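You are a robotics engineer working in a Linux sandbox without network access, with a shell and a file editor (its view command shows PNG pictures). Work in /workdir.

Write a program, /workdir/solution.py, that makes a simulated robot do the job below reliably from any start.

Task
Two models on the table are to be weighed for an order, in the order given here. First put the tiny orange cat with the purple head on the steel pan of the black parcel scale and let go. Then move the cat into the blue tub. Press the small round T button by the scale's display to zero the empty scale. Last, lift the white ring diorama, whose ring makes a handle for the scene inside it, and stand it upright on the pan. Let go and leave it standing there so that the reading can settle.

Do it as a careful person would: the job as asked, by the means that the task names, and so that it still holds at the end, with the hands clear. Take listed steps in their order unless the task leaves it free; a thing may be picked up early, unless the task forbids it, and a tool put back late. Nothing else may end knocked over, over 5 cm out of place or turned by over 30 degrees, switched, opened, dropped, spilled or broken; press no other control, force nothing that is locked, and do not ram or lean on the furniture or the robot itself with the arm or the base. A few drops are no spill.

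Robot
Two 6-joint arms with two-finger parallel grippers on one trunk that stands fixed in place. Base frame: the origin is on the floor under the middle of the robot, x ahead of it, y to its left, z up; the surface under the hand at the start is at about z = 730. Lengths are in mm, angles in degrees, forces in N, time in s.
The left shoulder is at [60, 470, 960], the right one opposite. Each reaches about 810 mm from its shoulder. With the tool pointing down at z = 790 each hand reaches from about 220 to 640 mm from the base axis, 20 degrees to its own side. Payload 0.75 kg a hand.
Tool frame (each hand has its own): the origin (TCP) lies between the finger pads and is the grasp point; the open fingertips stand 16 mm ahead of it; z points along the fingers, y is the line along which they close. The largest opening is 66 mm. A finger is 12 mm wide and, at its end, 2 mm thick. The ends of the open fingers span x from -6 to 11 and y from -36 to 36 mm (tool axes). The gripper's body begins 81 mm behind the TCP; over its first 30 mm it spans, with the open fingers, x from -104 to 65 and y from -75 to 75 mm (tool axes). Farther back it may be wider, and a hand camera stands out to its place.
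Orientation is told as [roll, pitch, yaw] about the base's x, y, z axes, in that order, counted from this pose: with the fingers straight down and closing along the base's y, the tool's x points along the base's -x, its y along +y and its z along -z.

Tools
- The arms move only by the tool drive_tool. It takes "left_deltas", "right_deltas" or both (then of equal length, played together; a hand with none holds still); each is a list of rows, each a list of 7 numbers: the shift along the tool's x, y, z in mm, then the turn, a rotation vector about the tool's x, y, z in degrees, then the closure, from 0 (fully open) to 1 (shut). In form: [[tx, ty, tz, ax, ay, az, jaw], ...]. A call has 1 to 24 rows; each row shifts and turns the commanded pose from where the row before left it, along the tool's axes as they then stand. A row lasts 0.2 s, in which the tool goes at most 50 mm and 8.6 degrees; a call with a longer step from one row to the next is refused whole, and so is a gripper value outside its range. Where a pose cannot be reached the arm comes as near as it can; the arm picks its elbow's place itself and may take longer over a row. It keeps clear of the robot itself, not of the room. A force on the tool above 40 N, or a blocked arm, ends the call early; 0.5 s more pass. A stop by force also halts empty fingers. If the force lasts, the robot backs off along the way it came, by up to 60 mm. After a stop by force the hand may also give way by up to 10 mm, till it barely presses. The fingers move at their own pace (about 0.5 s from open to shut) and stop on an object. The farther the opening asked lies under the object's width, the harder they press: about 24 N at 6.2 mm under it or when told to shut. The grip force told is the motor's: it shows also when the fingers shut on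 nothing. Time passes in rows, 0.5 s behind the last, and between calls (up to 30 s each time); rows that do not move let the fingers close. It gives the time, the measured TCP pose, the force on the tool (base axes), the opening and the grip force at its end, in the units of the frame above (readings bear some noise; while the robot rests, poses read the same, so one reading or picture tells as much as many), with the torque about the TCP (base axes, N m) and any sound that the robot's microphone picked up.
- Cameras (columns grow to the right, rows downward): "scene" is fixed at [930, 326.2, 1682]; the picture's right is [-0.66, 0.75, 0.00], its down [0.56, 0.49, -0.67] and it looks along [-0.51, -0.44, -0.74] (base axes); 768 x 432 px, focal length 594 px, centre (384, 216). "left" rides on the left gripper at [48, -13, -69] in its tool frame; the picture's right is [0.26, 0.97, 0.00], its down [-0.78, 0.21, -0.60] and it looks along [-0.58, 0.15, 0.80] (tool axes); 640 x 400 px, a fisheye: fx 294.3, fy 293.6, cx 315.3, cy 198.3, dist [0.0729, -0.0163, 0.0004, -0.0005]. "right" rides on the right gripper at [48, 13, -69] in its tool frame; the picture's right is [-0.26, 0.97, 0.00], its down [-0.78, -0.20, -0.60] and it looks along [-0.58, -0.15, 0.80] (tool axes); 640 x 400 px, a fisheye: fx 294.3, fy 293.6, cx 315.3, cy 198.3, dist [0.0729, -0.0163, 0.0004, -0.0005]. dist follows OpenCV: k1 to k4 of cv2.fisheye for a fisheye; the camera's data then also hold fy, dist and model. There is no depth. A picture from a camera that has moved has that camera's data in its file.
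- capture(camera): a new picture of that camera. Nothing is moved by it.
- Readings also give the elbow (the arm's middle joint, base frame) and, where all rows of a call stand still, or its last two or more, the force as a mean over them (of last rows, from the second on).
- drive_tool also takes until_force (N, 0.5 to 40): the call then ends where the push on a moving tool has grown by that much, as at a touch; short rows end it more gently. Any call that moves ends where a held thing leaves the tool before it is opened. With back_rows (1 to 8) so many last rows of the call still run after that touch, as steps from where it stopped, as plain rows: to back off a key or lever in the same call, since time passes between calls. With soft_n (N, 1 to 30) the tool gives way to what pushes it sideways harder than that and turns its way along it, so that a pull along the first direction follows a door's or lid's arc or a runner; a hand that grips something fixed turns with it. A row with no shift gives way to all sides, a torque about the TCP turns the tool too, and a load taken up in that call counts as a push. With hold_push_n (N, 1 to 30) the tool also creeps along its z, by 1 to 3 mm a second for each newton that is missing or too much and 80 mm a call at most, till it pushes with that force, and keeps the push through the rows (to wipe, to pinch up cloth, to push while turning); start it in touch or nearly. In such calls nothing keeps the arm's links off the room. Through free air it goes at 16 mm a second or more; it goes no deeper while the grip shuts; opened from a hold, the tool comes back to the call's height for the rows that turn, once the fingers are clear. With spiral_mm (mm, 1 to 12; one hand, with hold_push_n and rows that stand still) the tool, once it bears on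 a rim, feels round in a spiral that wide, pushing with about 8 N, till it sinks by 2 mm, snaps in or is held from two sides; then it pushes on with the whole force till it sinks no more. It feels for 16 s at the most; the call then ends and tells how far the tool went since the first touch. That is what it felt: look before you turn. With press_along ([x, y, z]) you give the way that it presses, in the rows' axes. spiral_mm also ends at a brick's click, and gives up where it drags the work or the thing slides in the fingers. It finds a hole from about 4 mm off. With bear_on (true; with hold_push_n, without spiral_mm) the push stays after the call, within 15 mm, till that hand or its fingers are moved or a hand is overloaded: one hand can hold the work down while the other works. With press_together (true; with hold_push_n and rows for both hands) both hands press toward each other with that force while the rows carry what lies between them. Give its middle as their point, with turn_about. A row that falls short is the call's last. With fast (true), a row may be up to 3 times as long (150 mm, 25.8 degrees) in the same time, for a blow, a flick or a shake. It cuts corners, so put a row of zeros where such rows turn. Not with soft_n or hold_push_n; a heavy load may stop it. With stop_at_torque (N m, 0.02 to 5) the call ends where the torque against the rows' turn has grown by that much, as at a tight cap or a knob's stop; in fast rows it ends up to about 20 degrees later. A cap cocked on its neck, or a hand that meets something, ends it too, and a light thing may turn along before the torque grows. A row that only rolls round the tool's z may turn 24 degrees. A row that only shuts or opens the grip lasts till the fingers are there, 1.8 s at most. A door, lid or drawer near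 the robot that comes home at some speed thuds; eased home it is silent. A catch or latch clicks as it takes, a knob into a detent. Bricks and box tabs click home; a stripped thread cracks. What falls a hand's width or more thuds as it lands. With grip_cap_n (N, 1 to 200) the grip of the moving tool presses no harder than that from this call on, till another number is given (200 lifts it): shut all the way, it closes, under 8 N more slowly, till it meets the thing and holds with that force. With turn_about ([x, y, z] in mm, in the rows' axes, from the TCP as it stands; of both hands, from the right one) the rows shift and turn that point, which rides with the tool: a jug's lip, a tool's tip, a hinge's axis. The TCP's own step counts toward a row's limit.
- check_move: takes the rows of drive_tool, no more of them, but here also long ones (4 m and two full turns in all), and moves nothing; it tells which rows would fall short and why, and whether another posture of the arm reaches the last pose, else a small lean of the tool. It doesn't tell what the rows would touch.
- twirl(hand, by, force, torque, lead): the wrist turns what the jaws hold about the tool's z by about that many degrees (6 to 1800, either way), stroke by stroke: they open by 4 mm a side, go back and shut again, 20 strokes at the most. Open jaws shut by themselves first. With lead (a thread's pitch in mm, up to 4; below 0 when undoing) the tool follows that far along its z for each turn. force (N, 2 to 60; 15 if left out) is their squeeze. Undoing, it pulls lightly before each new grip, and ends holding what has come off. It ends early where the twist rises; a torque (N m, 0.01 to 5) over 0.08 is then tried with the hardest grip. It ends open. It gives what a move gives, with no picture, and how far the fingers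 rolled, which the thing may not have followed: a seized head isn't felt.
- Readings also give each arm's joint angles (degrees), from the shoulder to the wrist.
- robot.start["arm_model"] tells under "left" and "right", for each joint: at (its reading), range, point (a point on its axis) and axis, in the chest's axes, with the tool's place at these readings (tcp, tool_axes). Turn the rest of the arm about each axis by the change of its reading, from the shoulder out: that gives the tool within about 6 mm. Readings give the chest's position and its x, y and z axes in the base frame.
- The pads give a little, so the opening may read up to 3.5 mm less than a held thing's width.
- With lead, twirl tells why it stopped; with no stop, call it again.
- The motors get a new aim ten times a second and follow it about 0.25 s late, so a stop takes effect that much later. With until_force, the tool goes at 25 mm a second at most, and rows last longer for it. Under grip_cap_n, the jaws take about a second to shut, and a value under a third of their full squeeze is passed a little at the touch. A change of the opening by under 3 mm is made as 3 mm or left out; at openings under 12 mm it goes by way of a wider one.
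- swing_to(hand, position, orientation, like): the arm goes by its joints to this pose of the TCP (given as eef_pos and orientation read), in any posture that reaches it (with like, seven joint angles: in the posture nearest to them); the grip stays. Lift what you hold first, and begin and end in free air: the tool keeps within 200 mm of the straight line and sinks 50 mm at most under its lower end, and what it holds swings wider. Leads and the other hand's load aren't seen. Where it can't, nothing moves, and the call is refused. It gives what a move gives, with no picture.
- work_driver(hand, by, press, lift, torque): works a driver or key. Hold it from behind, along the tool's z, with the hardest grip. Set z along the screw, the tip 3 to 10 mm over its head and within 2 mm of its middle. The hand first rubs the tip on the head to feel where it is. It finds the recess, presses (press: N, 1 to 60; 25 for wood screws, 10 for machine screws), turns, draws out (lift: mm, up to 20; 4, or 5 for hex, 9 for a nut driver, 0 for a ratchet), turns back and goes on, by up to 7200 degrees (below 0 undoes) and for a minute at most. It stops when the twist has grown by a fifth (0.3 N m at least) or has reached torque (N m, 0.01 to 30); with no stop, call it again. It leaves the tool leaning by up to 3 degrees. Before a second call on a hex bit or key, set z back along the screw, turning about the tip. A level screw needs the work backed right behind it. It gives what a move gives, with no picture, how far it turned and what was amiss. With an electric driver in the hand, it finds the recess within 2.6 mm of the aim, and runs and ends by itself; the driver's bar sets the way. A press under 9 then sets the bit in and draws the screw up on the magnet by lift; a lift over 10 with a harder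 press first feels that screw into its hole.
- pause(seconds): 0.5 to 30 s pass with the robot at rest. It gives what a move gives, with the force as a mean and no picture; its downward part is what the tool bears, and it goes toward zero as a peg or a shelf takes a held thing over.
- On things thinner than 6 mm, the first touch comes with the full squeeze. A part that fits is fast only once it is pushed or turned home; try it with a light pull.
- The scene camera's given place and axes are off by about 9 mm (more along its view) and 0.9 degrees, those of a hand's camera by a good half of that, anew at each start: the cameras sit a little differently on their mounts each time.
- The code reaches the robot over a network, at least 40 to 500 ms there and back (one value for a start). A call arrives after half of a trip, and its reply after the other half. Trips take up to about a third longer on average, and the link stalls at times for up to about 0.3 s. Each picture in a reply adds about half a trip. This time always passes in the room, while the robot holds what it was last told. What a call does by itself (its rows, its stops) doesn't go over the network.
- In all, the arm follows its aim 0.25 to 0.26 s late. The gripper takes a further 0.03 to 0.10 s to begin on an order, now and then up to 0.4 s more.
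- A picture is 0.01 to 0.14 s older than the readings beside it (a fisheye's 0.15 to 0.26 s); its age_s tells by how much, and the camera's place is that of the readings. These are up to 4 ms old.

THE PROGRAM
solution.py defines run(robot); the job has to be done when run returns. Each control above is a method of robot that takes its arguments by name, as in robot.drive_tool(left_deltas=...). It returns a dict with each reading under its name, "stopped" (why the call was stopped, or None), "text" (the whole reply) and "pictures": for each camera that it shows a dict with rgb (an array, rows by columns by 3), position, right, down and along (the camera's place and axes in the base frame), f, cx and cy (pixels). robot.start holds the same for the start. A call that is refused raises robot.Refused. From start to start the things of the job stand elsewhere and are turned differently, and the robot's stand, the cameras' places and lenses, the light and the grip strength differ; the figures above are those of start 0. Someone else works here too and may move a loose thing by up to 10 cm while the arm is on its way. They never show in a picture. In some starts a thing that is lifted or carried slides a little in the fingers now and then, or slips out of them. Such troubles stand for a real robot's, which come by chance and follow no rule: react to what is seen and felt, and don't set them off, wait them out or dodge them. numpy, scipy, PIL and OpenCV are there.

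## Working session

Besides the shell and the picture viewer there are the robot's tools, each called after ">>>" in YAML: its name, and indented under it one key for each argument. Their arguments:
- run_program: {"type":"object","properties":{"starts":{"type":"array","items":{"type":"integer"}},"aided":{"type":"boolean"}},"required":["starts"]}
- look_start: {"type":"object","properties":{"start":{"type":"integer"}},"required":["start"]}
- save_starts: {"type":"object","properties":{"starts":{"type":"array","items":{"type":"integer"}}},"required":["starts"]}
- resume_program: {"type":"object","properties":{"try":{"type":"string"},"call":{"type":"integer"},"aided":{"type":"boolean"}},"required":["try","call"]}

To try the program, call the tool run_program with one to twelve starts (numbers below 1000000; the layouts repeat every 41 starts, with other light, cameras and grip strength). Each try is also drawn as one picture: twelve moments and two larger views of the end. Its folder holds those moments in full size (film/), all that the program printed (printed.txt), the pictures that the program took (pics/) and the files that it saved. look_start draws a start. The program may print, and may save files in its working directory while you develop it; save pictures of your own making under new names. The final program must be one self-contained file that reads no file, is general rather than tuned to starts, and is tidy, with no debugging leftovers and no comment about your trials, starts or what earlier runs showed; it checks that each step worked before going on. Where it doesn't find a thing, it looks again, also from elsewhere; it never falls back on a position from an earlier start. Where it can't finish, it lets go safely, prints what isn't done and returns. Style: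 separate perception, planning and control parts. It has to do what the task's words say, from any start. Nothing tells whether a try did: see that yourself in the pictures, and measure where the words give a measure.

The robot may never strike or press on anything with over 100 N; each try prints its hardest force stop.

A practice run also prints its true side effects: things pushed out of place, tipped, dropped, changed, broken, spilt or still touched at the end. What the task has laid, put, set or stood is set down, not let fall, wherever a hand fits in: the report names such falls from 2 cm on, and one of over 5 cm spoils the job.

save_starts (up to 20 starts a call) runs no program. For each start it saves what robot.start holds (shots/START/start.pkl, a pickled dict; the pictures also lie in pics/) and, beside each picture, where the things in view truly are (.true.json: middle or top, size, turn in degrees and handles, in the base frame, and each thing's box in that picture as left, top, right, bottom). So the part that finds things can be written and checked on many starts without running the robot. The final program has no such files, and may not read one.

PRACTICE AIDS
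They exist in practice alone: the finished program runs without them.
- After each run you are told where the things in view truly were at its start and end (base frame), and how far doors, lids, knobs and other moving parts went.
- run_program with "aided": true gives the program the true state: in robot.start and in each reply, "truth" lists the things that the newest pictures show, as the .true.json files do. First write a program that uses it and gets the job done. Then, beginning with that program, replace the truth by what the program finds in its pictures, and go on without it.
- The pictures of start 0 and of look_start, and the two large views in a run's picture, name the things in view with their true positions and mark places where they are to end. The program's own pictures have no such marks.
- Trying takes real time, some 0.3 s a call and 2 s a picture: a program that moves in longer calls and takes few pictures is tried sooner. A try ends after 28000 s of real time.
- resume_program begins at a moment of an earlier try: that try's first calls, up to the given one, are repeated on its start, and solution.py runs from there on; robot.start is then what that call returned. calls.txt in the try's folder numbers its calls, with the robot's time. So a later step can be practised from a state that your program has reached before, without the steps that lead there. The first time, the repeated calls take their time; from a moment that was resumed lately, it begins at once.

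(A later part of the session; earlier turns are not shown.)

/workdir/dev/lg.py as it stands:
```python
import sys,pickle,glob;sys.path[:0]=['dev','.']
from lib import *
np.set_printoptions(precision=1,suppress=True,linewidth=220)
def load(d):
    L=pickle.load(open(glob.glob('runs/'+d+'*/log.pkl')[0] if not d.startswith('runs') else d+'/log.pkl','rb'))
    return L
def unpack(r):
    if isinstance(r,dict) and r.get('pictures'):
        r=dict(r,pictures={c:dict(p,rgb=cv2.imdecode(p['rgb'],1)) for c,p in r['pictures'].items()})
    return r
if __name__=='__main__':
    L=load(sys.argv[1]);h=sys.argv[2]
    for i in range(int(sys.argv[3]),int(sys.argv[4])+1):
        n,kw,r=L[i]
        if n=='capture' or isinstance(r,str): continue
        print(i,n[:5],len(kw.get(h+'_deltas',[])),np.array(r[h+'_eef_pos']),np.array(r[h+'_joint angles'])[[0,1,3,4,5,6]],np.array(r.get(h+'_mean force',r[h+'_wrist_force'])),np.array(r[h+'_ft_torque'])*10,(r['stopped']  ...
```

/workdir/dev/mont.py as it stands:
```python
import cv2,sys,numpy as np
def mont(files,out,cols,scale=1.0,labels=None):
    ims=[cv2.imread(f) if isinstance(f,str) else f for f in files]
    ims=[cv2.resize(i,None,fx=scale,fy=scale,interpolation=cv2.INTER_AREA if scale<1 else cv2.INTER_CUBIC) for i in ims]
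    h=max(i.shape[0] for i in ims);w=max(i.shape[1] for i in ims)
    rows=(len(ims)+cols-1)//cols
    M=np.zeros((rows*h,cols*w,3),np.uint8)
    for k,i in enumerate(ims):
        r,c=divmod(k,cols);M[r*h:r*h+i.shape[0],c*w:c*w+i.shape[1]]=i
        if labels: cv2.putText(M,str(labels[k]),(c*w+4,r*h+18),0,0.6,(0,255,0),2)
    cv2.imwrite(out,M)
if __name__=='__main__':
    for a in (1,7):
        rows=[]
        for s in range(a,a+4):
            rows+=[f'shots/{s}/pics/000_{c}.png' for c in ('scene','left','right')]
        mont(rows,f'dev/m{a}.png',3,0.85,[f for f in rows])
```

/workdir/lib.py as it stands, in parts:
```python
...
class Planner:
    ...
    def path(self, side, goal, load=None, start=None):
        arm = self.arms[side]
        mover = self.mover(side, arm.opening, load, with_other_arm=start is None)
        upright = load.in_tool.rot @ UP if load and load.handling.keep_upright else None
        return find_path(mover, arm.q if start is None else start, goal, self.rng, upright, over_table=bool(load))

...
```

>>> run_program:
  starts: [128,135,136,138,140,142,144,146]
  aided: false

```text
start 128: the program ran to its end; ended at 469 s after 184 calls; force stops 0; side effects: none; picture: runs/023_start128/film.png
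truly, at the start (base frame, mm): model cat middle [386.0, 105.0, 750.0], turned -159.0 degrees; parcel scale pan top [438.0, -170.0, 748.0], turned -90.0 degrees; sorting tub middle [701.0, -238.0, 770.0], turned 28.0 degrees; parcel scale tare button middle [334.0, -225.0, 749.0], slid to -0.0 (shut 0.0, open 2.0); ring diorama middle [515.0, 72.0, 829.0], turned 11.0 degrees; model mushroom middle [465.0, 173.0, 761.0], turned -105.0 degrees; model turtle middle [386.0, 192.0, 738.0], turned -121.0 degrees; model penguin middle [385.0, 250.0, 747.0], turned -144.0 degrees; model frog middle [450.0, 240.0, 745.0], turned -142.0 degrees; model crystal middle [495.0, 279.0, 751.0], turned -139.0 degrees; parcel scale middle [420.0, -170.0, 739.0], turned -90.0 degrees; first jointed lizard sixth link middle [610.0, 152.0, 735.0], turned to -14.0 degrees (shut -30.0, open 30.0); first jointed lizard fifth link middle [638.0, 164.0, 736.0], turned to -22.0 degrees (shut -30.0, open 30.0); second jointed lizard sixth link middle [645.0, 120.0, 735.0], turned to -14.0 degrees (shut -30.0, open 30.0); first jointed lizard fourth link middle [660.0, 183.0, 736.0], turned to -16.0 degrees (shut -30.0, open 30.0); second jointed lizard fifth link middle [672.0, 121.0, 735.0], turned to -22.0 degrees (shut -30.0, open 30.0)
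truly, at the end (base frame, mm): model cat middle [651.0, -218.0, 754.0], turned -11.0 degrees; parcel scale pan top [438.0, -170.0, 748.0], turned -90.0 degrees; sorting tub middle [701.0, -238.0, 770.0], turned 28.0 degrees; parcel scale tare button middle [334.0, -225.0, 749.0], slid to -0.0 (shut 0.0, open 2.0); ring diorama middle [438.0, -159.0, 847.0], turned -51.0 degrees; model turtle middle [386.0, 192.0, 738.0], turned -121.0 degrees; model mushroom middle [465.0, 173.0, 761.0], turned -105.0 degrees; parcel scale middle [420.0, -170.0, 739.0], turned -90.0 degrees
truly, parts that move: parcel scale tare button slides from 0 (shut) to 2 (open) mm: -0 at the start, -0 to 2 on the way, -0 at the end; first jointed lizard sixth link turns from -30 (shut) to 30 (open) degrees: -14 at the start, -14 to -14 on the way, -14 at the end; first jointed lizard fifth link turns from -30 (shut) to 30 (open) degrees: -22 at the start, -22 to -22 on the way, -22 at the end; second jointed lizard sixth link turns from -30 (shut) to 30 (open) degrees: -14 at the start, -14 to -14 on the way, -14 at the end; first jointed lizard fourth link turns from -30 (shut) to 30 (open) degrees: -16 at the start, -16 to -16 on the way, -16 at the end; second jointed lizard fifth link turns from -30 (shut) to 30 (open) degrees: -22 at the start, -22 to -22 on the way, -22 at the end; first jointed lizard third link turns from -30 (shut) to 30 (open) degrees: 8 at the start, 8 to 8 on the way, 8 at the end; first jointed lizard second link turns from -30 (shut) to 30 (open) degrees: 18 at the start, 18 to 18 on the way, 18 at the end
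calls 184, pictures 57, t 469, real 780

start 135: the program ran to its end; ended at 429 s after 194 calls; force stops 0; side effects: none; picture: runs/023_start135/film.png
truly, at the start (base frame, mm): model cat middle [282.0, 12.0, 750.0], turned 108.0 degrees; parcel scale pan top [388.0, -170.0, 748.0], turned -90.0 degrees; sorting tub middle [681.0, -281.0, 770.0], turned 93.0 degrees; parcel scale tare button middle [284.0, -225.0, 749.0], slid to -0.0 (shut 0.0, open 2.0); ring diorama middle [492.0, 2.0, 829.0], turned 173.0 degrees; model mushroom middle [415.0, 173.0, 761.0], turned -105.0 degrees; model turtle middle [336.0, 192.0, 738.0], turned -121.0 degrees; model penguin middle [335.0, 250.0, 747.0], turned -144.0 degrees; model frog middle [400.0, 240.0, 745.0], turned -142.0 degrees; parcel scale middle [370.0, -170.0, 739.0], turned -90.0 degrees; model crystal middle [445.0, 279.0, 751.0], turned -139.0 degrees; first jointed lizard sixth link middle [560.0, 152.0, 735.0], turned to -14.0 degrees (shut -30.0, open 30.0); second jointed lizard sixth link middle [595.0, 120.0, 735.0], turned to -14.0 degrees (shut -30.0, open 30.0); first jointed lizard fifth link middle [588.0, 164.0, 736.0], turned to -22.0 degrees (shut -30.0, open 30.0)
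truly, at the end (base frame, mm): model cat middle [658.0, -301.0, 754.0], turned -93.0 degrees; parcel scale pan top [388.0, -170.0, 748.0], turned -90.0 degrees; sorting tub middle [681.0, -281.0, 770.0], turned 93.0 degrees; parcel scale tare button middle [284.0, -225.0, 749.0], slid to -0.0 (shut 0.0, open 2.0); ring diorama middle [389.0, -173.0, 847.0], turned 119.0 degrees; parcel scale middle [370.0, -170.0, 739.0], turned -90.0 degrees
truly, parts that move: parcel scale tare button slides from 0 (shut) to 2 (open) mm: -0 at the start, -0 to 2 on the way, -0 at the end; first jointed lizard sixth link turns from -30 (shut) to 30 (open) degrees: -14 at the start, -14 to -14 on the way, -14 at the end; second jointed lizard sixth link turns from -30 (shut) to 30 (open) degrees: -14 at the start, -14 to -14 on the way, -14 at the end; first jointed lizard fifth link turns from -30 (shut) to 30 (open) degrees: -22 at the start, -22 to -22 on the way, -22 at the end; first jointed lizard second link turns from -30 (shut) to 30 (open) degrees: 18 at the start, 18 to 18 on the way, 18 at the end; first jointed lizard third link turns from -30 (shut) to 30 (open) degrees: 8 at the start, 8 to 8 on the way, 8 at the end; first jointed lizard fourth link turns from -30 (shut) to 30 (open) degrees: -16 at the start, -16 to -16 on the way, -16 at the end; second jointed lizard fifth link turns from -30 (shut) to 30 (open) degrees: -22 at the start, -22 to -22 on the way, -22 at the end
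Trying again: the cat is not in sight from above it
calls 194, pictures 60, t 429, real 737

start 136: the program ran to its end; ended at 429 s after 177 calls; force stops 0; side effects: none; picture: runs/023_start136/film.png
truly, at the start (base frame, mm): model cat middle [333.0, 2.0, 750.0], turned -144.0 degrees; parcel scale pan top [438.0, -170.0, 748.0], turned -90.0 degrees; sorting tub middle [754.0, -260.0, 770.0], turned -74.0 degrees; parcel scale tare button middle [334.0, -225.0, 749.0], slid to -0.0 (shut 0.0, open 2.0); ring diorama middle [507.0, 39.0, 829.0], turned -40.0 degrees; model mushroom middle [465.0, 173.0, 761.0], turned -105.0 degrees; model turtle middle [386.0, 192.0, 738.0], turned -121.0 degrees; model penguin middle [385.0, 250.0, 747.0], turned -144.0 degrees; model frog middle [450.0, 240.0, 745.0], turned -142.0 degrees; model crystal middle [495.0, 279.0, 751.0], turned -139.0 degrees; parcel scale middle [420.0, -170.0, 739.0], turned -90.0 degrees; first jointed lizard sixth link middle [610.0, 152.0, 735.0], turned to -14.0 degrees (shut -30.0, open 30.0); second jointed lizard sixth link middle [645.0, 120.0, 735.0], turned to -14.0 degrees (shut -30.0, open 30.0); first jointed lizard fifth link middle [638.0, 164.0, 736.0], turned to -22.0 degrees (shut -30.0, open 30.0); first jointed lizard fourth link middle [660.0, 183.0, 736.0], turned to -16.0 degrees (shut -30.0, open 30.0); first jointed lizard third link middle [674.0, 208.0, 737.0], turned to 8.0 degrees (shut -30.0, open 30.0)
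truly, at the end (base frame, mm): model cat middle [679.0, -282.0, 754.0], turned 102.0 degrees; parcel scale pan top [438.0, -170.0, 748.0], turned -90.0 degrees; sorting tub middle [753.0, -260.0, 770.0], turned -74.0 degrees; parcel scale tare button middle [334.0, -225.0, 749.0], slid to -0.0 (shut 0.0, open 2.0); ring diorama middle [439.0, -163.0, 847.0], turned -71.0 degrees; model penguin middle [385.0, 250.0, 747.0], turned -144.0 degrees; model turtle middle [386.0, 192.0, 738.0], turned -121.0 degrees; model mushroom middle [465.0, 173.0, 761.0], turned -105.0 degrees; parcel scale middle [420.0, -170.0, 739.0], turned -90.0 degrees
truly, parts that move: parcel scale tare button slides from 0 (shut) to 2 (open) mm: -0 at the start, -0 to 2 on the way, -0 at the end; first jointed lizard sixth link turns from -30 (shut) to 30 (open) degrees: -14 at the start, -14 to -14 on the way, -14 at the end; second jointed lizard sixth link turns from -30 (shut) to 30 (open) degrees: -14 at the start, -14 to -14 on the way, -14 at the end; first jointed lizard fifth link turns from -30 (shut) to 30 (open) degrees: -22 at the start, -22 to -22 on the way, -22 at the end; first jointed lizard fourth link turns from -30 (shut) to 30 (open) degrees: -16 at the start, -16 to -16 on the way, -16 at the end; first jointed lizard third link turns from -30 (shut) to 30 (open) degrees: 8 at the start, 8 to 8 on the way, 8 at the end; second jointed lizard fifth link turns from -30 (shut) to 30 (open) degrees: -22 at the start, -22 to -22 on the way, -22 at the end; second jointed lizard fourth link turns from -30 (shut) to 30 (open) degrees: -16 at the start, -16 to -16 on the way, -16 at the end
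Trying again: the cat is not where it was
calls 177, pictures 48, t 429, real 729

start 138: the program ran to its end; ended at 421 s after 186 calls; force stops 0; side effects: none; picture: runs/023_start138/film.png
truly, at the start (base frame, mm): model cat middle [276.0, 57.0, 750.0], turned 82.0 degrees; parcel scale pan top [388.0, -220.0, 748.0], turned -90.0 degrees; sorting tub middle [683.0, -310.0, 770.0], turned 134.0 degrees; parcel scale tare button middle [284.0, -275.0, 749.0], slid to -0.0 (shut 0.0, open 2.0); ring diorama middle [454.0, -22.0, 829.0], turned -76.0 degrees; model mushroom middle [415.0, 123.0, 761.0], turned -105.0 degrees; model turtle middle [336.0, 142.0, 738.0], turned -121.0 degrees; model frog middle [400.0, 190.0, 745.0], turned -142.0 degrees; model penguin middle [335.0, 200.0, 747.0], turned -144.0 degrees; parcel scale middle [370.0, -220.0, 739.0], turned -90.0 degrees; first jointed lizard sixth link middle [560.0, 102.0, 735.0], turned to -14.0 degrees (shut -30.0, open 30.0); model crystal middle [445.0, 229.0, 751.0], turned -139.0 degrees; second jointed lizard sixth link middle [595.0, 70.0, 735.0], turned to -14.0 degrees (shut -30.0, open 30.0); first jointed lizard fifth link middle [588.0, 114.0, 736.0], turned to -22.0 degrees (shut -30.0, open 30.0); second jointed lizard fifth link middle [622.0, 71.0, 735.0], turned to -22.0 degrees (shut -30.0, open 30.0); first jointed lizard fourth link middle [610.0, 133.0, 736.0], turned to -16.0 degrees (shut -30.0, open 30.0)
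truly, at the end (base frame, mm): model cat middle [679.0, -338.0, 754.0], turned -66.0 degrees; parcel scale pan top [388.0, -220.0, 748.0], turned -90.0 degrees; sorting tub middle [683.0, -308.0, 770.0], turned 134.0 degrees; parcel scale tare button middle [284.0, -275.0, 749.0], slid to -0.0 (shut 0.0, open 2.0); ring diorama middle [389.0, -219.0, 847.0], turned -9.0 degrees; parcel scale middle [370.0, -220.0, 739.0], turned -90.0 degrees; model crystal middle [445.0, 229.0, 751.0], turned -139.0 degrees; model penguin middle [335.0, 200.0, 747.0], turned -144.0 degrees; model frog middle [400.0, 190.0, 745.0], turned -142.0 degrees; model turtle middle [336.0, 142.0, 738.0], turned -121.0 degrees; model mushroom middle [415.0, 123.0, 761.0], turned -105.0 degrees
truly, parts that move: parcel scale tare button slides from 0 (shut) to 2 (open) mm: -0 at the start, -0 to 2 on the way, -0 at the end; first jointed lizard sixth link turns from -30 (shut) to 30 (open) degrees: -14 at the start, -14 to -14 on the way, -14 at the end; second jointed lizard sixth link turns from -30 (shut) to 30 (open) degrees: -14 at the start, -14 to -14 on the way, -14 at the end; first jointed lizard fifth link turns from -30 (shut) to 30 (open) degrees: -22 at the start, -22 to -22 on the way, -22 at the end; second jointed lizard fifth link turns from -30 (shut) to 30 (open) degrees: -22 at the start, -22 to -22 on the way, -22 at the end; first jointed lizard fourth link turns from -30 (shut) to 30 (open) degrees: -16 at the start, -16 to -16 on the way, -16 at the end; first jointed lizard second link turns from -30 (shut) to 30 (open) degrees: 18 at the start, 18 to 18 on the way, 18 at the end; first jointed lizard third link turns from -30 (shut) to 30 (open) degrees: 8 at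 the start, 8 to 8 on the way, 8 at the end
calls 186, pictures 54, t 420, real 707

start 140: the program ran to its end; ended at 472 s after 179 calls; force stops 0; side effects: cat on the floor; picture: runs/023_start140/film.png
truly, at the start (base frame, mm): model cat middle [324.0, 109.0, 750.0], turned -8.0 degrees; parcel scale pan top [438.0, -220.0, 748.0], turned -90.0 degrees; sorting tub middle [769.0, -293.0, 770.0], turned 159.0 degrees; parcel scale tare button middle [334.0, -275.0, 749.0], slid to -0.0 (shut 0.0, open 2.0); ring diorama middle [395.0, -32.0, 829.0], turned -36.0 degrees; model mushroom middle [465.0, 123.0, 761.0], turned -105.0 degrees; model turtle middle [386.0, 142.0, 738.0], turned -121.0 degrees; model penguin middle [385.0, 200.0, 747.0], turned -144.0 degrees; model frog middle [450.0, 190.0, 745.0], turned -142.0 degrees; parcel scale middle [420.0, -220.0, 739.0], turned -90.0 degrees; model crystal middle [495.0, 229.0, 751.0], turned -139.0 degrees; first jointed lizard sixth link middle [610.0, 102.0, 735.0], turned to -14.0 degrees (shut -30.0, open 30.0); second jointed lizard sixth link middle [645.0, 70.0, 735.0], turned to -14.0 degrees (shut -30.0, open 30.0); first jointed lizard fifth link middle [638.0, 114.0, 736.0], turned to -22.0 degrees (shut -30.0, open 30.0); second jointed lizard fifth link middle [672.0, 71.0, 735.0], turned to -22.0 degrees (shut -30.0, open 30.0); first jointed lizard fourth link middle [660.0, 133.0, 736.0], turned to -16.0 degrees (shut -30.0, open 30.0)
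truly, at the end (base frame, mm): parcel scale pan top [438.0, -220.0, 748.0], turned -90.0 degrees; sorting tub middle [769.0, -293.0, 770.0], turned 159.0 degrees; parcel scale tare button middle [334.0, -275.0, 749.0], slid to -0.0 (shut 0.0, open 2.0); ring diorama middle [395.0, -32.0, 829.0], turned -36.0 degrees; parcel scale middle [420.0, -220.0, 739.0], turned -90.0 degrees; model penguin middle [385.0, 200.0, 747.0], turned -144.0 degrees; model crystal middle [495.0, 229.0, 751.0], turned -139.0 degrees; model frog middle [450.0, 190.0, 745.0], turned -142.0 degrees; model turtle middle [386.0, 142.0, 738.0], turned -121.0 degrees; model mushroom middle [465.0, 123.0, 761.0], turned -105.0 degrees
truly, parts that move: parcel scale tare button slides from 0 (shut) to 2 (open) mm: -0 at the start, -0 to -0 on the way, -0 at the end; first jointed lizard sixth link turns from -30 (shut) to 30 (open) degrees: -14 at the start, -14 to -14 on the way, -14 at the end; second jointed lizard sixth link turns from -30 (shut) to 30 (open) degrees: -14 at the start, -14 to -14 on the way, -14 at the end; first jointed lizard fifth link turns from -30 (shut) to 30 (open) degrees: -22 at the start, -22 to -22 on the way, -22 at the end; second jointed lizard fifth link turns from -30 (shut) to 30 (open) degrees: -22 at the start, -22 to -22 on the way, -22 at the end; first jointed lizard fourth link turns from -30 (shut) to 30 (open) degrees: -16 at the start, -16 to -16 on the way, -16 at the end; first jointed lizard third link turns from -30 (shut) to 30 (open) degrees: 8 at the start, 8 to 8 on the way, 8 at the end; first jointed lizard second link turns from -30 (shut) to 30 (open) degrees: 18 at the start, 18 to 18 on the way, 18 at the end
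Trying again: the cat is not between the fingers
Not done (the cat can't be found): put the cat on the pan; move the cat into the tub; zero the scale; stand the ring on the pan.
calls 179, pictures 59, t 471, real 762

start 142: the program ran to its end; ended at 379 s after 177 calls; force stops 0; side effects: model cat was let fall 4 cm into its place; picture: runs/023_start142/film.png
truly, at the start (base frame, mm): model cat middle [359.0, 75.0, 750.0], turned 35.0 degrees; parcel scale pan top [438.0, -170.0, 748.0], turned -90.0 degrees; sorting tub middle [752.0, -291.0, 770.0], turned -118.0 degrees; parcel scale tare button middle [334.0, -225.0, 749.0], slid to -0.0 (shut 0.0, open 2.0); ring diorama middle [538.0, 45.0, 829.0], turned -142.0 degrees; model mushroom middle [465.0, 173.0, 761.0], turned -105.0 degrees; model turtle middle [386.0, 192.0, 738.0], turned -121.0 degrees; model penguin middle [385.0, 250.0, 747.0], turned -144.0 degrees; model frog middle [450.0, 240.0, 745.0], turned -142.0 degrees; parcel scale middle [420.0, -170.0, 739.0], turned -90.0 degrees; model crystal middle [495.0, 279.0, 751.0], turned -139.0 degrees; first jointed lizard sixth link middle [610.0, 152.0, 735.0], turned to -14.0 degrees (shut -30.0, open 30.0); second jointed lizard sixth link middle [645.0, 120.0, 735.0], turned to -14.0 degrees (shut -30.0, open 30.0); first jointed lizard fifth link middle [638.0, 164.0, 736.0], turned to -22.0 degrees (shut -30.0, open 30.0); second jointed lizard fifth link middle [672.0, 121.0, 735.0], turned to -22.0 degrees (shut -30.0, open 30.0); first jointed lizard fourth link middle [660.0, 183.0, 736.0], turned to -16.0 degrees (shut -30.0, open 30.0)
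truly, at the end (base frame, mm): model cat middle [726.0, -196.0, 745.0], turned -157.0 degrees; parcel scale pan top [438.0, -170.0, 748.0], turned -90.0 degrees; sorting tub middle [752.0, -291.0, 770.0], turned -118.0 degrees; parcel scale tare button middle [334.0, -225.0, 749.0], slid to -0.0 (shut 0.0, open 2.0); ring diorama middle [443.0, -166.0, 847.0], turned 120.0 degrees; model penguin middle [385.0, 250.0, 747.0], turned -144.0 degrees; model crystal middle [495.0, 279.0, 751.0], turned -139.0 degrees; model frog middle [450.0, 240.0, 745.0], turned -142.0 degrees; model turtle middle [386.0, 192.0, 738.0], turned -121.0 degrees; model mushroom middle [465.0, 173.0, 761.0], turned -105.0 degrees; parcel scale middle [420.0, -170.0, 739.0], turned -90.0 degrees
truly, parts that move: parcel scale tare button slides from 0 (shut) to 2 (open) mm: -0 at the start, -0 to 2 on the way, -0 at the end; first jointed lizard sixth link turns from -30 (shut) to 30 (open) degrees: -14 at the start, -14 to -14 on the way, -14 at the end; second jointed lizard sixth link turns from -30 (shut) to 30 (open) degrees: -14 at the start, -14 to -14 on the way, -14 at the end; first jointed lizard fifth link turns from -30 (shut) to 30 (open) degrees: -22 at the start, -22 to -22 on the way, -22 at the end; second jointed lizard fifth link turns from -30 (shut) to 30 (open) degrees: -22 at the start, -22 to -22 on the way, -22 at the end; first jointed lizard fourth link turns from -30 (shut) to 30 (open) degrees: -16 at the start, -16 to -16 on the way, -16 at the end; first jointed lizard second link turns from -30 (shut) to 30 (open) degrees: 18 at the start, 18 to 18 on the way, 18 at the end; first jointed lizard third link turns from -30 (shut) to 30 (open) degrees: 8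 at the start, 8 to 8 on the way, 8 at the end
Trying again: the cat is not where it was
calls 177, pictures 50, t 379, real 639

start 144: the program ran to its end; ended at 441 s after 215 calls; force stops 0; side effects: none; picture: runs/023_start144/film.png
truly, at the start (base frame, mm): model cat middle [320.0, 82.0, 750.0], turned -126.0 degrees; parcel scale pan top [388.0, -220.0, 748.0], turned -90.0 degrees; sorting tub middle [650.0, -301.0, 770.0], turned -92.0 degrees; parcel scale tare button middle [284.0, -275.0, 749.0], slid to -0.0 (shut 0.0, open 2.0); ring diorama middle [508.0, 35.0, 829.0], turned -7.0 degrees; model mushroom middle [415.0, 123.0, 761.0], turned -105.0 degrees; model turtle middle [336.0, 142.0, 738.0], turned -121.0 degrees; model penguin middle [335.0, 200.0, 747.0], turned -144.0 degrees; model frog middle [400.0, 190.0, 745.0], turned -142.0 degrees; model crystal middle [445.0, 229.0, 751.0], turned -139.0 degrees; first jointed lizard sixth link middle [560.0, 102.0, 735.0], turned to -14.0 degrees (shut -30.0, open 30.0); second jointed lizard sixth link middle [595.0, 70.0, 735.0], turned to -14.0 degrees (shut -30.0, open 30.0); first jointed lizard fifth link middle [588.0, 114.0, 736.0], turned to -22.0 degrees (shut -30.0, open 30.0); parcel scale middle [370.0, -220.0, 739.0], turned -90.0 degrees; first jointed lizard fourth link middle [610.0, 133.0, 736.0], turned to -16.0 degrees (shut -30.0, open 30.0); second jointed lizard fifth link middle [622.0, 71.0, 735.0], turned to -22.0 degrees (shut -30.0, open 30.0)
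truly, at the end (base frame, mm): model cat middle [624.0, -283.0, 754.0], turned 110.0 degrees; parcel scale pan top [388.0, -220.0, 748.0], turned -90.0 degrees; sorting tub middle [651.0, -301.0, 770.0], turned -92.0 degrees; parcel scale tare button middle [284.0, -275.0, 749.0], slid to -0.0 (shut 0.0, open 2.0); ring diorama middle [390.0, -217.0, 847.0], turned -121.0 degrees; parcel scale middle [370.0, -220.0, 739.0], turned -90.0 degrees; model crystal middle [445.0, 229.0, 751.0], turned -139.0 degrees; model penguin middle [335.0, 200.0, 747.0], turned -144.0 degrees; model frog middle [400.0, 190.0, 745.0], turned -142.0 degrees; model turtle middle [336.0, 142.0, 738.0], turned -121.0 degrees; model mushroom middle [415.0, 123.0, 761.0], turned -105.0 degrees
truly, parts that move: parcel scale tare button slides from 0 (shut) to 2 (open) mm: -0 at the start, -0 to 2 on the way, -0 at the end; first jointed lizard sixth link turns from -30 (shut) to 30 (open) degrees: -14 at the start, -14 to -14 on the way, -14 at the end; second jointed lizard sixth link turns from -30 (shut) to 30 (open) degrees: -14 at the start, -14 to -14 on the way, -14 at the end; first jointed lizard fifth link turns from -30 (shut) to 30 (open) degrees: -22 at the start, -22 to -22 on the way, -22 at the end; first jointed lizard fourth link turns from -30 (shut) to 30 (open) degrees: -16 at the start, -16 to -16 on the way, -16 at the end; second jointed lizard fifth link turns from -30 (shut) to 30 (open) degrees: -22 at the start, -22 to -22 on the way, -22 at the end; first jointed lizard second link turns from -30 (shut) to 30 (open) degrees: 18 at the start, 18 to 18 on the way, 18 at the end; first jointed lizard first link turns from -30 (shut) to 30 (open) degrees: 14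 at the start, 14 to 14 on the way, 14 at the end
calls 215, pictures 65, t 441, real 809

start 146: the program ran to its end; ended at 412 s after 169 calls; force stops 0; side effects: none; picture: runs/023_start146/film.png
truly, at the start (base frame, mm): model cat middle [314.0, 154.0, 750.0], turned -146.0 degrees; parcel scale pan top [438.0, -170.0, 748.0], turned -90.0 degrees; sorting tub middle [684.0, -208.0, 770.0], turned 175.0 degrees; parcel scale tare button middle [334.0, -225.0, 749.0], slid to -0.0 (shut 0.0, open 2.0); ring diorama middle [572.0, 68.0, 829.0], turned 108.0 degrees; model mushroom middle [465.0, 173.0, 761.0], turned -105.0 degrees; model turtle middle [386.0, 192.0, 738.0], turned -121.0 degrees; model penguin middle [385.0, 250.0, 747.0], turned -144.0 degrees; parcel scale middle [420.0, -170.0, 739.0], turned -90.0 degrees; model frog middle [450.0, 240.0, 745.0], turned -142.0 degrees; model crystal middle [495.0, 279.0, 751.0], turned -139.0 degrees; first jointed lizard sixth link middle [610.0, 152.0, 735.0], turned to -14.0 degrees (shut -30.0, open 30.0); second jointed lizard sixth link middle [645.0, 120.0, 735.0], turned to -14.0 degrees (shut -30.0, open 30.0); first jointed lizard fifth link middle [638.0, 164.0, 736.0], turned to -22.0 degrees (shut -30.0, open 30.0); second jointed lizard fifth link middle [672.0, 121.0, 735.0], turned to -22.0 degrees (shut -30.0, open 30.0); first jointed lizard fourth link middle [660.0, 183.0, 736.0], turned to -16.0 degrees (shut -30.0, open 30.0)
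truly, at the end (base frame, mm): model cat middle [657.0, -249.0, 754.0], turned 152.0 degrees; parcel scale pan top [438.0, -170.0, 748.0], turned -90.0 degrees; sorting tub middle [684.0, -208.0, 770.0], turned 175.0 degrees; parcel scale tare button middle [334.0, -225.0, 749.0], slid to -0.0 (shut 0.0, open 2.0); ring diorama middle [430.0, -165.0, 847.0], turned 111.0 degrees; model penguin middle [385.0, 250.0, 747.0], turned -144.0 degrees; model crystal middle [495.0, 279.0, 751.0], turned -139.0 degrees; model frog middle [450.0, 240.0, 745.0], turned -142.0 degrees; model turtle middle [386.0, 192.0, 738.0], turned -121.0 degrees; model mushroom middle [465.0, 173.0, 761.0], turned -105.0 degrees; parcel scale middle [420.0, -170.0, 739.0], turned -90.0 degrees
truly, parts that move: parcel scale tare button slides from 0 (shut) to 2 (open) mm: -0 at the start, -0 to 2 on the way, -0 at the end; first jointed lizard sixth link turns from -30 (shut) to 30 (open) degrees: -14 at the start, -14 to -14 on the way, -14 at the end; second jointed lizard sixth link turns from -30 (shut) to 30 (open) degrees: -14 at the start, -14 to -14 on the way, -14 at the end; first jointed lizard fifth link turns from -30 (shut) to 30 (open) degrees: -22 at the start, -22 to -22 on the way, -22 at the end; second jointed lizard fifth link turns from -30 (shut) to 30 (open) degrees: -22 at the start, -22 to -22 on the way, -22 at the end; first jointed lizard fourth link turns from -30 (shut) to 30 (open) degrees: -16 at the start, -16 to -16 on the way, -16 at the end; second jointed lizard fourth link turns from -30 (shut) to 30 (open) degrees: -16 at the start, -16 to -16 on the way, -16 at the end; first jointed lizard third link turns from -30 (shut) to 30 (open) degrees: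 8 at the start, 8 to 8 on the way, 8 at the end
calls 169, pictures 48, t 412, real 698
```

```bash
cd /workdir; n=$(grep -n "pick_up" runs/023_start140/notes.txt | head -1 | cut -d: -f1); sed -n "$((n-4)),$((n+48))p" runs/023_start140/notes.txt | cut -c1-170; echo ------; grep -n "pick_up\|set_down\|lower\|grip .* 0 ->\|SOUND" runs/023_start142/notes.txt runs/023_start128/notes.txt | sed 's/runs.023_//;s/.notes.txt//' | cut -c1-190
```

```text
[30 t98] path left 3 (0.1s)
[32 t106] follow left pace 45 err [ 0.1  0.1 -1.6] F [-18.  13.  -4.] elbow 44 w 66.0 
[33 t106] digest left ff3 
[33 t106] path left 3 (0.0s)
[33 t106] pick_up cat left pos [322.  109.9 749.9] az/tilt [ 40. -10.] q [-49.3  49.7  85.7 -13.4  46.3 -82. ] RELAY (10.7s)
[34 t116] grip left 48 -> 47.9 
[34 t116] path left 2 (0.1s)
[35 t119] follow left pace 45 err [ 0.9  1.6 -1.4] F [ 16. -15.  -2.] elbow 65 w 47.9 
[36 t119] digest left ff3 cat[319. 107.] 
[37 t122] follow left pace 45 err [ 0.4  0.1 -0.3] F [ 12. -13.  -7.] elbow 85 w 47.9 
[38 t122] digest left ff3 cat[319. 107.] 
[39 t124] follow left pace 10 err [ 2.9 -3.1  2.9] F [-9. 10.  4.] elbow 84 w 47.9 
[40 t125] follow left pace 10 err [-0.   0.4 -0.4] F [ 1. -0.  3.] elbow 85 w 47.9 
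[41 t128] follow left pace 10 err [-1.1  1.2 -0.3] F [ 2. -1.  5.] elbow 85 w 47.9 
[42 t128] digest left ff3 cat[319. 107.] 
[43 t130] follow left pace 10 err [-1.3  0.1 -1.1] F [-0.  2.  5.] elbow 85 w 47.9 
[44 t132] follow left pace 10 err [ 0.4 -0.5  0.2] F [0. 0. 5.] elbow 86 w 47.9 
[45 t135] grip left 0 -> 23.0 
[46 t138] follow left pace 10 err [ 0.7 -1.7  0.3] F [  1.  -0. -10.] elbow 85 w 19.7 
[46 t138] path left 3 (0.1s)
[46 t138] set_down left pos [315.4 169.  749.9] az/tilt [-10. -10.] q [-46.3  47.   91.3  -7.   50.3 -33.4] nodes 3 (0.2s)
[47 t144] follow left pace 26 err [-1.6  0.4 -0. ] F [ 10. -12.  -8.] elbow 91 w 19.7 
[48 t144] digest left ff3 
[49 t144] digest scene ff0 scale[ 415. -222.] ring[390. -34.] tub[ 764. -299.] 
[50 t147] follow left pace 10 err [ 1.3 -0.4  1. ] F [-2.  0.  5.] elbow 91 w 19.7 
[50 t147]    feel over 1.0 z 766.6 Fz 5.3
[51 t148]    feel over 1.3 z 763.9 Fz 5.1
[52 t150]    feel over 0.2 z 759.8 Fz 5.0
[53 t151]    feel over 0.1 z 756.7 Fz 5.0
[54 t152]    feel over 0.5 z 754.1 Fz 5.2
[55 t153]    feel over 1.1 z 751.7 Fz 8.9
[56 t155]    feel over 4.0 z 751.6 Fz 13.9
[57 t156]    feel over 6.7 z 751.3 Fz 15.7
[58 t157] lower 12 steps, at -14.3 of first, 18.6 over last 
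[59 t160] grip left 48 -> 48.3 
[60 t163] follow left pace 10 err [ 0.7  0.2 -0.8] F [ -2.   0. -10.] elbow 90 w 48.3 
[61 t163] digest left ff3 cat*[313. 169.] 
[61 t163] path right 4 (1.0s)
[61 t163] pick_up head right pos [307.5 168.1 768.9] az/tilt [80. 35.] q [ 66.5  74.2  37.5  14.7  32.8 -25. ] (2.2s)
[61 t163] path left 2 (0.1s)
[63 t173] follow left pace 45 err [ 0.4 -0.2  0.1] F [13. -3.  2.] elbow 110 w 48.3 
[64 t174] grip right 48 -> 47.9 
[64 t174] path right 3 (0.6s)
[65 t178] follow right pace 45 err [1.1 0.3 5.6] F [-10.  -5.  -4.] elbow 96 w 47.9 
[66 t178] digest right ff2 ring[392. -34.] tub[ 766. -299.] 
[67 t178] digest scene ff0 scale[ 416. -222.] ring[391. -34.] tub[ 765. -298.] cat[314. 168.] 
[68 t181] follow right pace 45 err [ 0.5  0.9 -2.2] F [-10.  -7.  -4.] elbow 84 w 47.9 
[69 t181] digest right ff2 ring[391. -34.] tub[ 765. -298.] 
[70 t181] digest scene ff0 scale[ 415. -222.] ring[391. -34.] tub[ 765. -298.] cat[314. 168.] 
[71 t184] follow right pace 45 err [ 0.2 -0.7 -0.5] F [-10. -11.  -3.] elbow 72 w 47.9 
[72 t184] digest right ff3 tub[ 765. -298.] 
[73 t184] digest scene ff0 scale[ 415. -222.] ring[391. -34.] tub[ 765. -298.] cat[314. 168.] 
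[74 t188] follow right pace 45 err [-1.3  0.5 -0. ] F [-10. -15.  -5.] elbow 60 w 47.9 
------
start142:54:[29 t85] pick_up cat right pos [359.8  71.8 752.2] az/tilt [50. 20.] q [61.5 68.1 48.7 -3.6 45.3 14.7] (4.9s)
start142:80:[54 t134] grip right 0 -> 22.3 
start142:83:[55 t137] set_down right pos [ 440.6 -172.7  769.7] az/tilt [-50.  20.] q [ 45.   54.3  73.1 -21.7  58.7 108.7] nodes 3 (0.6s)
start142:98:[70 t162] lower 12 steps, at -16.5 of first, 16.2 over last 
start142:103:[74 t171] pick_up head right pos [ 440.2 -176.3  786.6] az/tilt [140.  45.] q [  21.9   65.2   57.5   41.1   85.4 -131.9] (9.6s)
start142:123:[92 t214] grip right 0 -> 15.6 
start142:126:[93 t217] set_down right pos [ 743.2 -266.6  791.8] az/tilt [20. 45.] q [ 14.9  74.3  37.1   9.3  25.4 -10.4] nodes 3 (0.5s)
start142:140:[106 t241] lower 11 steps, at -1.6 of first, 28.3 over last 
start142:166:[126 t281] grip right 0 -> 0.0 
start142:172:[131 t288] SOUND heard: click
start142:175:[133 t290] lower 8 steps, at -6.6 of first, 14.3 over last 
start142:179:[135 t296] pick_up ring right pos [538.8  42.3 922.5] az/tilt [-142.1  -50. ] q [  48.5   58.3   45.1  -16.8   30.1 -156.9] (0.4s)
start142:198:[152 t330] grip right 0 -> 43.5 
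start142:201:[153 t333] set_down right pos [ 440.5 -170.   939.1] az/tilt [120. -50.] q [ 53.9  52.   53.6 -42.7  99.3 -62.8] nodes 3 (0.4s)
start142:218:[171 t361] lower 12 steps, at -16.3 of first, 16.3 over last 
start128:54:[30 t103] pick_up cat right pos [379.4 105.4 751.8] az/tilt [30. 45.] q [ 67.7  70.8  52.9 -56.1  32.2  88.1] (2.9s)
start128:82:[57 t166] grip right 0 -> 21.6 
start128:85:[58 t171] set_down right pos [ 435.3 -163.1  768.9] az/tilt [-60.  45.] q [ 53.5  66.5  57.9 -39.6  81.8 136.5] nodes 3 (0.7s)
start128:101:[73 t201] lower 12 steps, at -18.3 of first, 14.4 over last 
start128:117:[85 t234] pick_up head right pos [ 442.1 -168.2  787. ] az/tilt [140.  25.] q [  28.    57.8   63.4   26.1   71.6 -116.2] (12.8s)
start128:132:[99 t283] grip right 0 -> 16.0 
start128:135:[100 t286] set_down right pos [ 647.6 -211.3  792.3] az/tilt [30. 25.] q [22.  67.3 43.   5.1 46.6 -3.3] nodes 3 (0.4s)
start128:154:[118 t323] lower 11 steps, at -32.2 of first, -2.2 over last 
start128:171:[134 t355] grip right 0 -> 0.0 
start128:176:[138 t363] SOUND heard: click
start128:180:[141 t367] lower 8 steps, at -6.1 of first, 14.9 over last 
start128:184:[143 t374] pick_up ring left pos [510.8  75.5 927.5] az/tilt [11.9 65. ] q [ -57.5   53.3   63.1   73.2   60.2 -106.6] (0.3s)
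start128:208:[165 t417] grip left 0 -> 43.7 
start128:211:[166 t420] set_down left pos [ 435.6 -161.8  943.5] az/tilt [-50.  65.] q [-62.   61.1  44.3  46.3  12.7 -50.5] nodes 3 (0.5s)
start128:224:[178 t445] lower 11 steps, at -14.7 of first, 16.4 over last 
```

View /workdir/runs/023_start140/film.png

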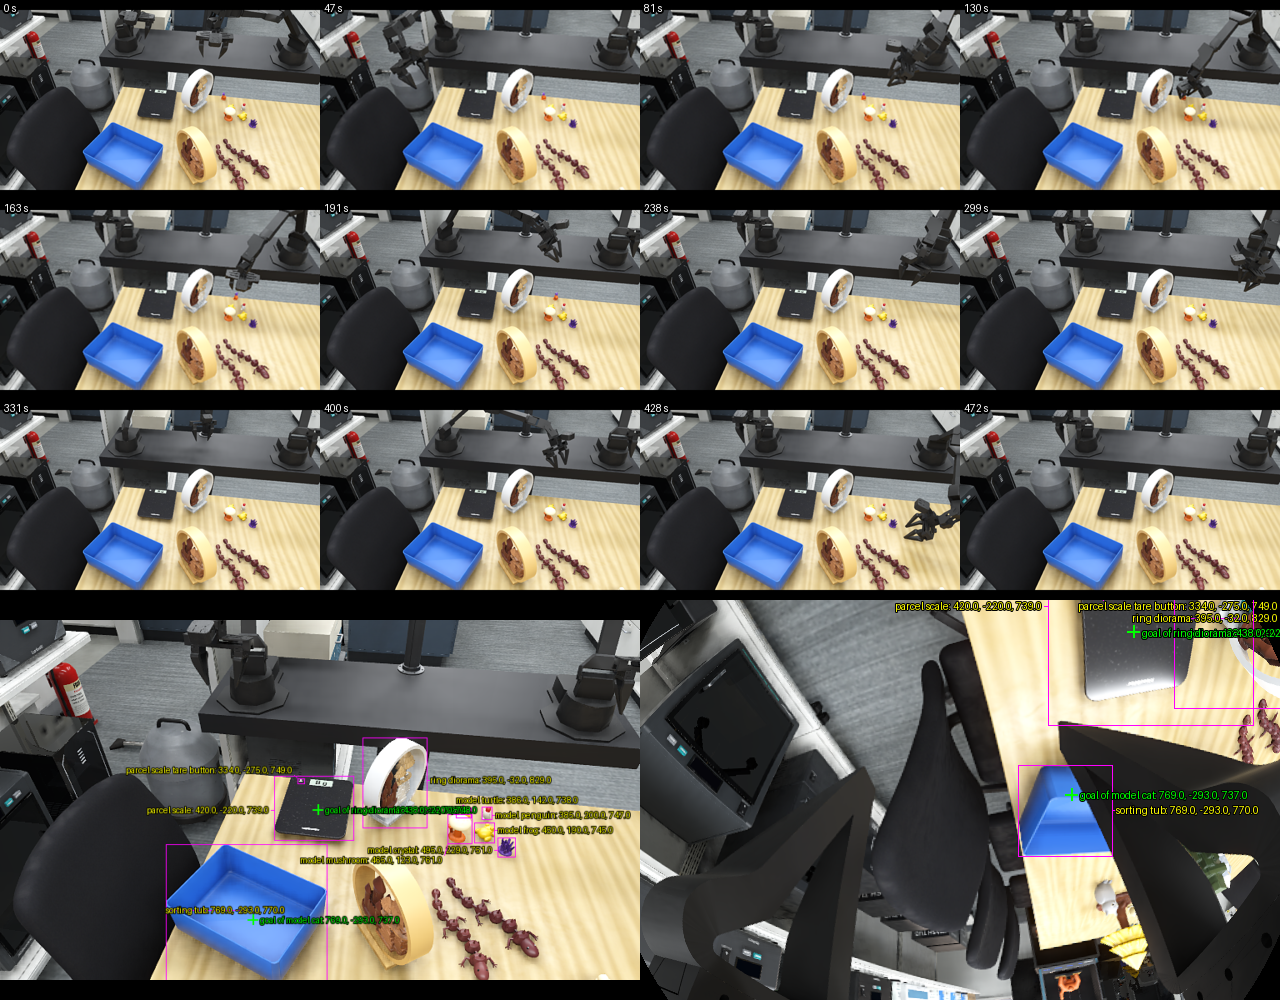

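```bash
cd /workdir && n=$(grep -n "grip right 0" runs/023_start140/notes.txt | head -1 | cut -d: -f1); sed -n "$((n-12)),$((n+6))p" runs/023_start140/notes.txt | cut -c1-170; echo -----; sed -n 123,150p runs/023_start142/notes.txt | cut -c1-170; python3 - <<'E'
import sys;sys.path[:0]=['dev','.']
from lg import *
from mont import mont
ims=[];lab=[]
L=load('runs/023_start140')
c=[i for i,(n,kw,r) in enumerate(L) if n=='capture' and kw['camera']=='right' and 75<i<90]
for i in c[-3:]: ims.append(unpack(L[i][2])['pictures']['right']['rgb'][...,::-1]);lab.append('140 %d'%i)
L=load('runs/023_start142')
c=[i for i,(n,kw,r) in enumerate(L) if n=='capture' and kw['camera']=='right' and 93<i<111]
for i in c[-3:]: ims.append(unpack(L[i][2])['pictures']['right']['rgb'][...,::-1]);lab.append('142 %d'%i)
mont([np.ascontiguousarray(i) for i in ims],'dev/a.png',3,0.8,lab)
E
```

```text
[80 t194] follow right pace 45 err [-0.1 -0.4  0.3] F [ -7. -18.   5.] elbow 52 w 47.9 
[81 t194] digest right ff3 cat[313. 168.] 
[82 t199] follow right pace 10 err [-0.4 -0.9 -1.2] F [ -9. -22.   5.] elbow 45 w 47.9 
[83 t199] digest right ff3 cat[313. 168.] 
[84 t202] follow right pace 10 err [-1.3 -0.7 -0.5] F [ -9. -22.   6.] elbow 40 w 47.9 
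[85 t205] follow right pace 10 err [0.3 1.1 1.2] F [-10. -26.   5.] elbow 37 w 47.9 
[86 t206] follow right pace 10 err [-1.  -2.4 -3.6] F [ 9. 18. -7.] elbow 38 w 47.9 
[87 t207] follow right pace 10 err [0.8 3.3 7.9] F [ 6. 12. -8.] elbow 37 w 47.9 
[88 t209] follow right pace 10 err [-0.7 -0.8 -3.2] F [-0. -3.  4.] elbow 38 w 47.9 
[89 t210] follow right pace 10 err [-0.9 -1.8 -4. ] F [ 6. 12. -9.] elbow 38 w 47.9 
[90 t212] follow right pace 10 err [0.1 1.1 2.2] F [-1.  1. -9.] elbow 38 w 47.9 
[91 t215] SOUND heard: thud, thud, thud, thud
[91 t215] grip right 0 -> 0.0 
[92 t216] grip right 48 -> 47.8 
[92 t216] path right 3 (0.6s)
[95 t229] follow right pace 45 err [ 1.1 -0.1  2.8] F [12.  2.  3.] elbow 109 w 47.8 
[96 t231] grip left 66 -> 66.0 
[96 t231] view left [308.6 174.3 750. ] -> [-34.1   5.2 135.7 -11.5  22.2  23.1] (0.5s)
[96 t231] path left 2 (0.1s)
-----
[92 t214] grip right 0 -> 15.6 
[93 t217] follow right pace 10 err [-3.  -2.1 -3.6] F [10.  6. -8.] elbow 58 w 15.6 
[93 t217] path right 3 (0.1s)
[93 t217] set_down right pos [ 743.2 -266.6  791.8] az/tilt [20. 45.] q [ 14.9  74.3  37.1   9.3  25.4 -10.4] nodes 3 (0.5s)
[94 t222] follow right pace 26 err [2.5 2.  3.7] F [11.  3. -5.] elbow 44 w 15.6 
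[95 t222] digest right ff3 scale[ 423. -172.] 
[96 t222] digest scene ff0 scale[ 423. -172.] ring[540.  44.] tub[ 756. -292.] 
[97 t228] follow right pace 26 err [ 0.9 -0.2 -4.8] F [-29.  -8.   0.] elbow 40 w 15.6 
[98 t228] digest right ff3 
[99 t228] digest scene ff0 scale[ 423. -172.] ring[540.  44.] tub[ 756. -292.] 
[100 t233] follow right pace 26 err [ 1.3 -0.3  5.6] F [-28.  -8.   4.] elbow 37 w 15.4 
[101 t233] digest right ff3 tub[ 757. -292.] 
[102 t235] follow right pace 10 err [-0.7 -1.   0.4] F [-14.  -4.   3.] elbow 37 w 15.4 
[103 t238] follow right pace 10 err [ 1.6 -0.6 -0.4] F [-28.  -8.   6.] elbow 36 w 15.4 
[103 t238]    feel over -0.4 z 805.4 Fz 5.9
[104 t239]    feel over 3.4 z 806.2 Fz 5.2
[105 t240]    feel over 4.6 z 804.4 Fz 5.2
[106 t241] lower 11 steps, at -1.6 of first, 28.3 over last 
[107 t244] grip right 48 -> 48.1 
[108 t247] follow right pace 10 err [-2.9 -0.9 -6.3] F [ -4.   0. -10.] elbow 36 w 48.1 
[109 t247] digest right ff3 tub[ 757. -292.] 
[110 t248] grip right 66 -> 66.0 
[110 t248] view right [ 748.4 -263.5  754. ] -> [  13.    48.    40.9   -9.2   72.6 -151. ] (0.3s)
[110 t248] path right 2 (0.1s)
[112 t257] follow right pace 45 err [-0.3  0.   1.4] F [19.  5. -0.] elbow 41 w 66.0 
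[113 t257] digest right ff3 scale[ 423. -172.] tub[ 757. -292.] cat*[ 736. -200.] 
[114 t260] press right pos [ 340.8 -224.1  766.3] az/tilt [40.  0.] q [ 40.2  37.9 103.6   1.9  40.2   0.5] (0.2s)
[114 t260] grip right 66 -> 66.0 
```

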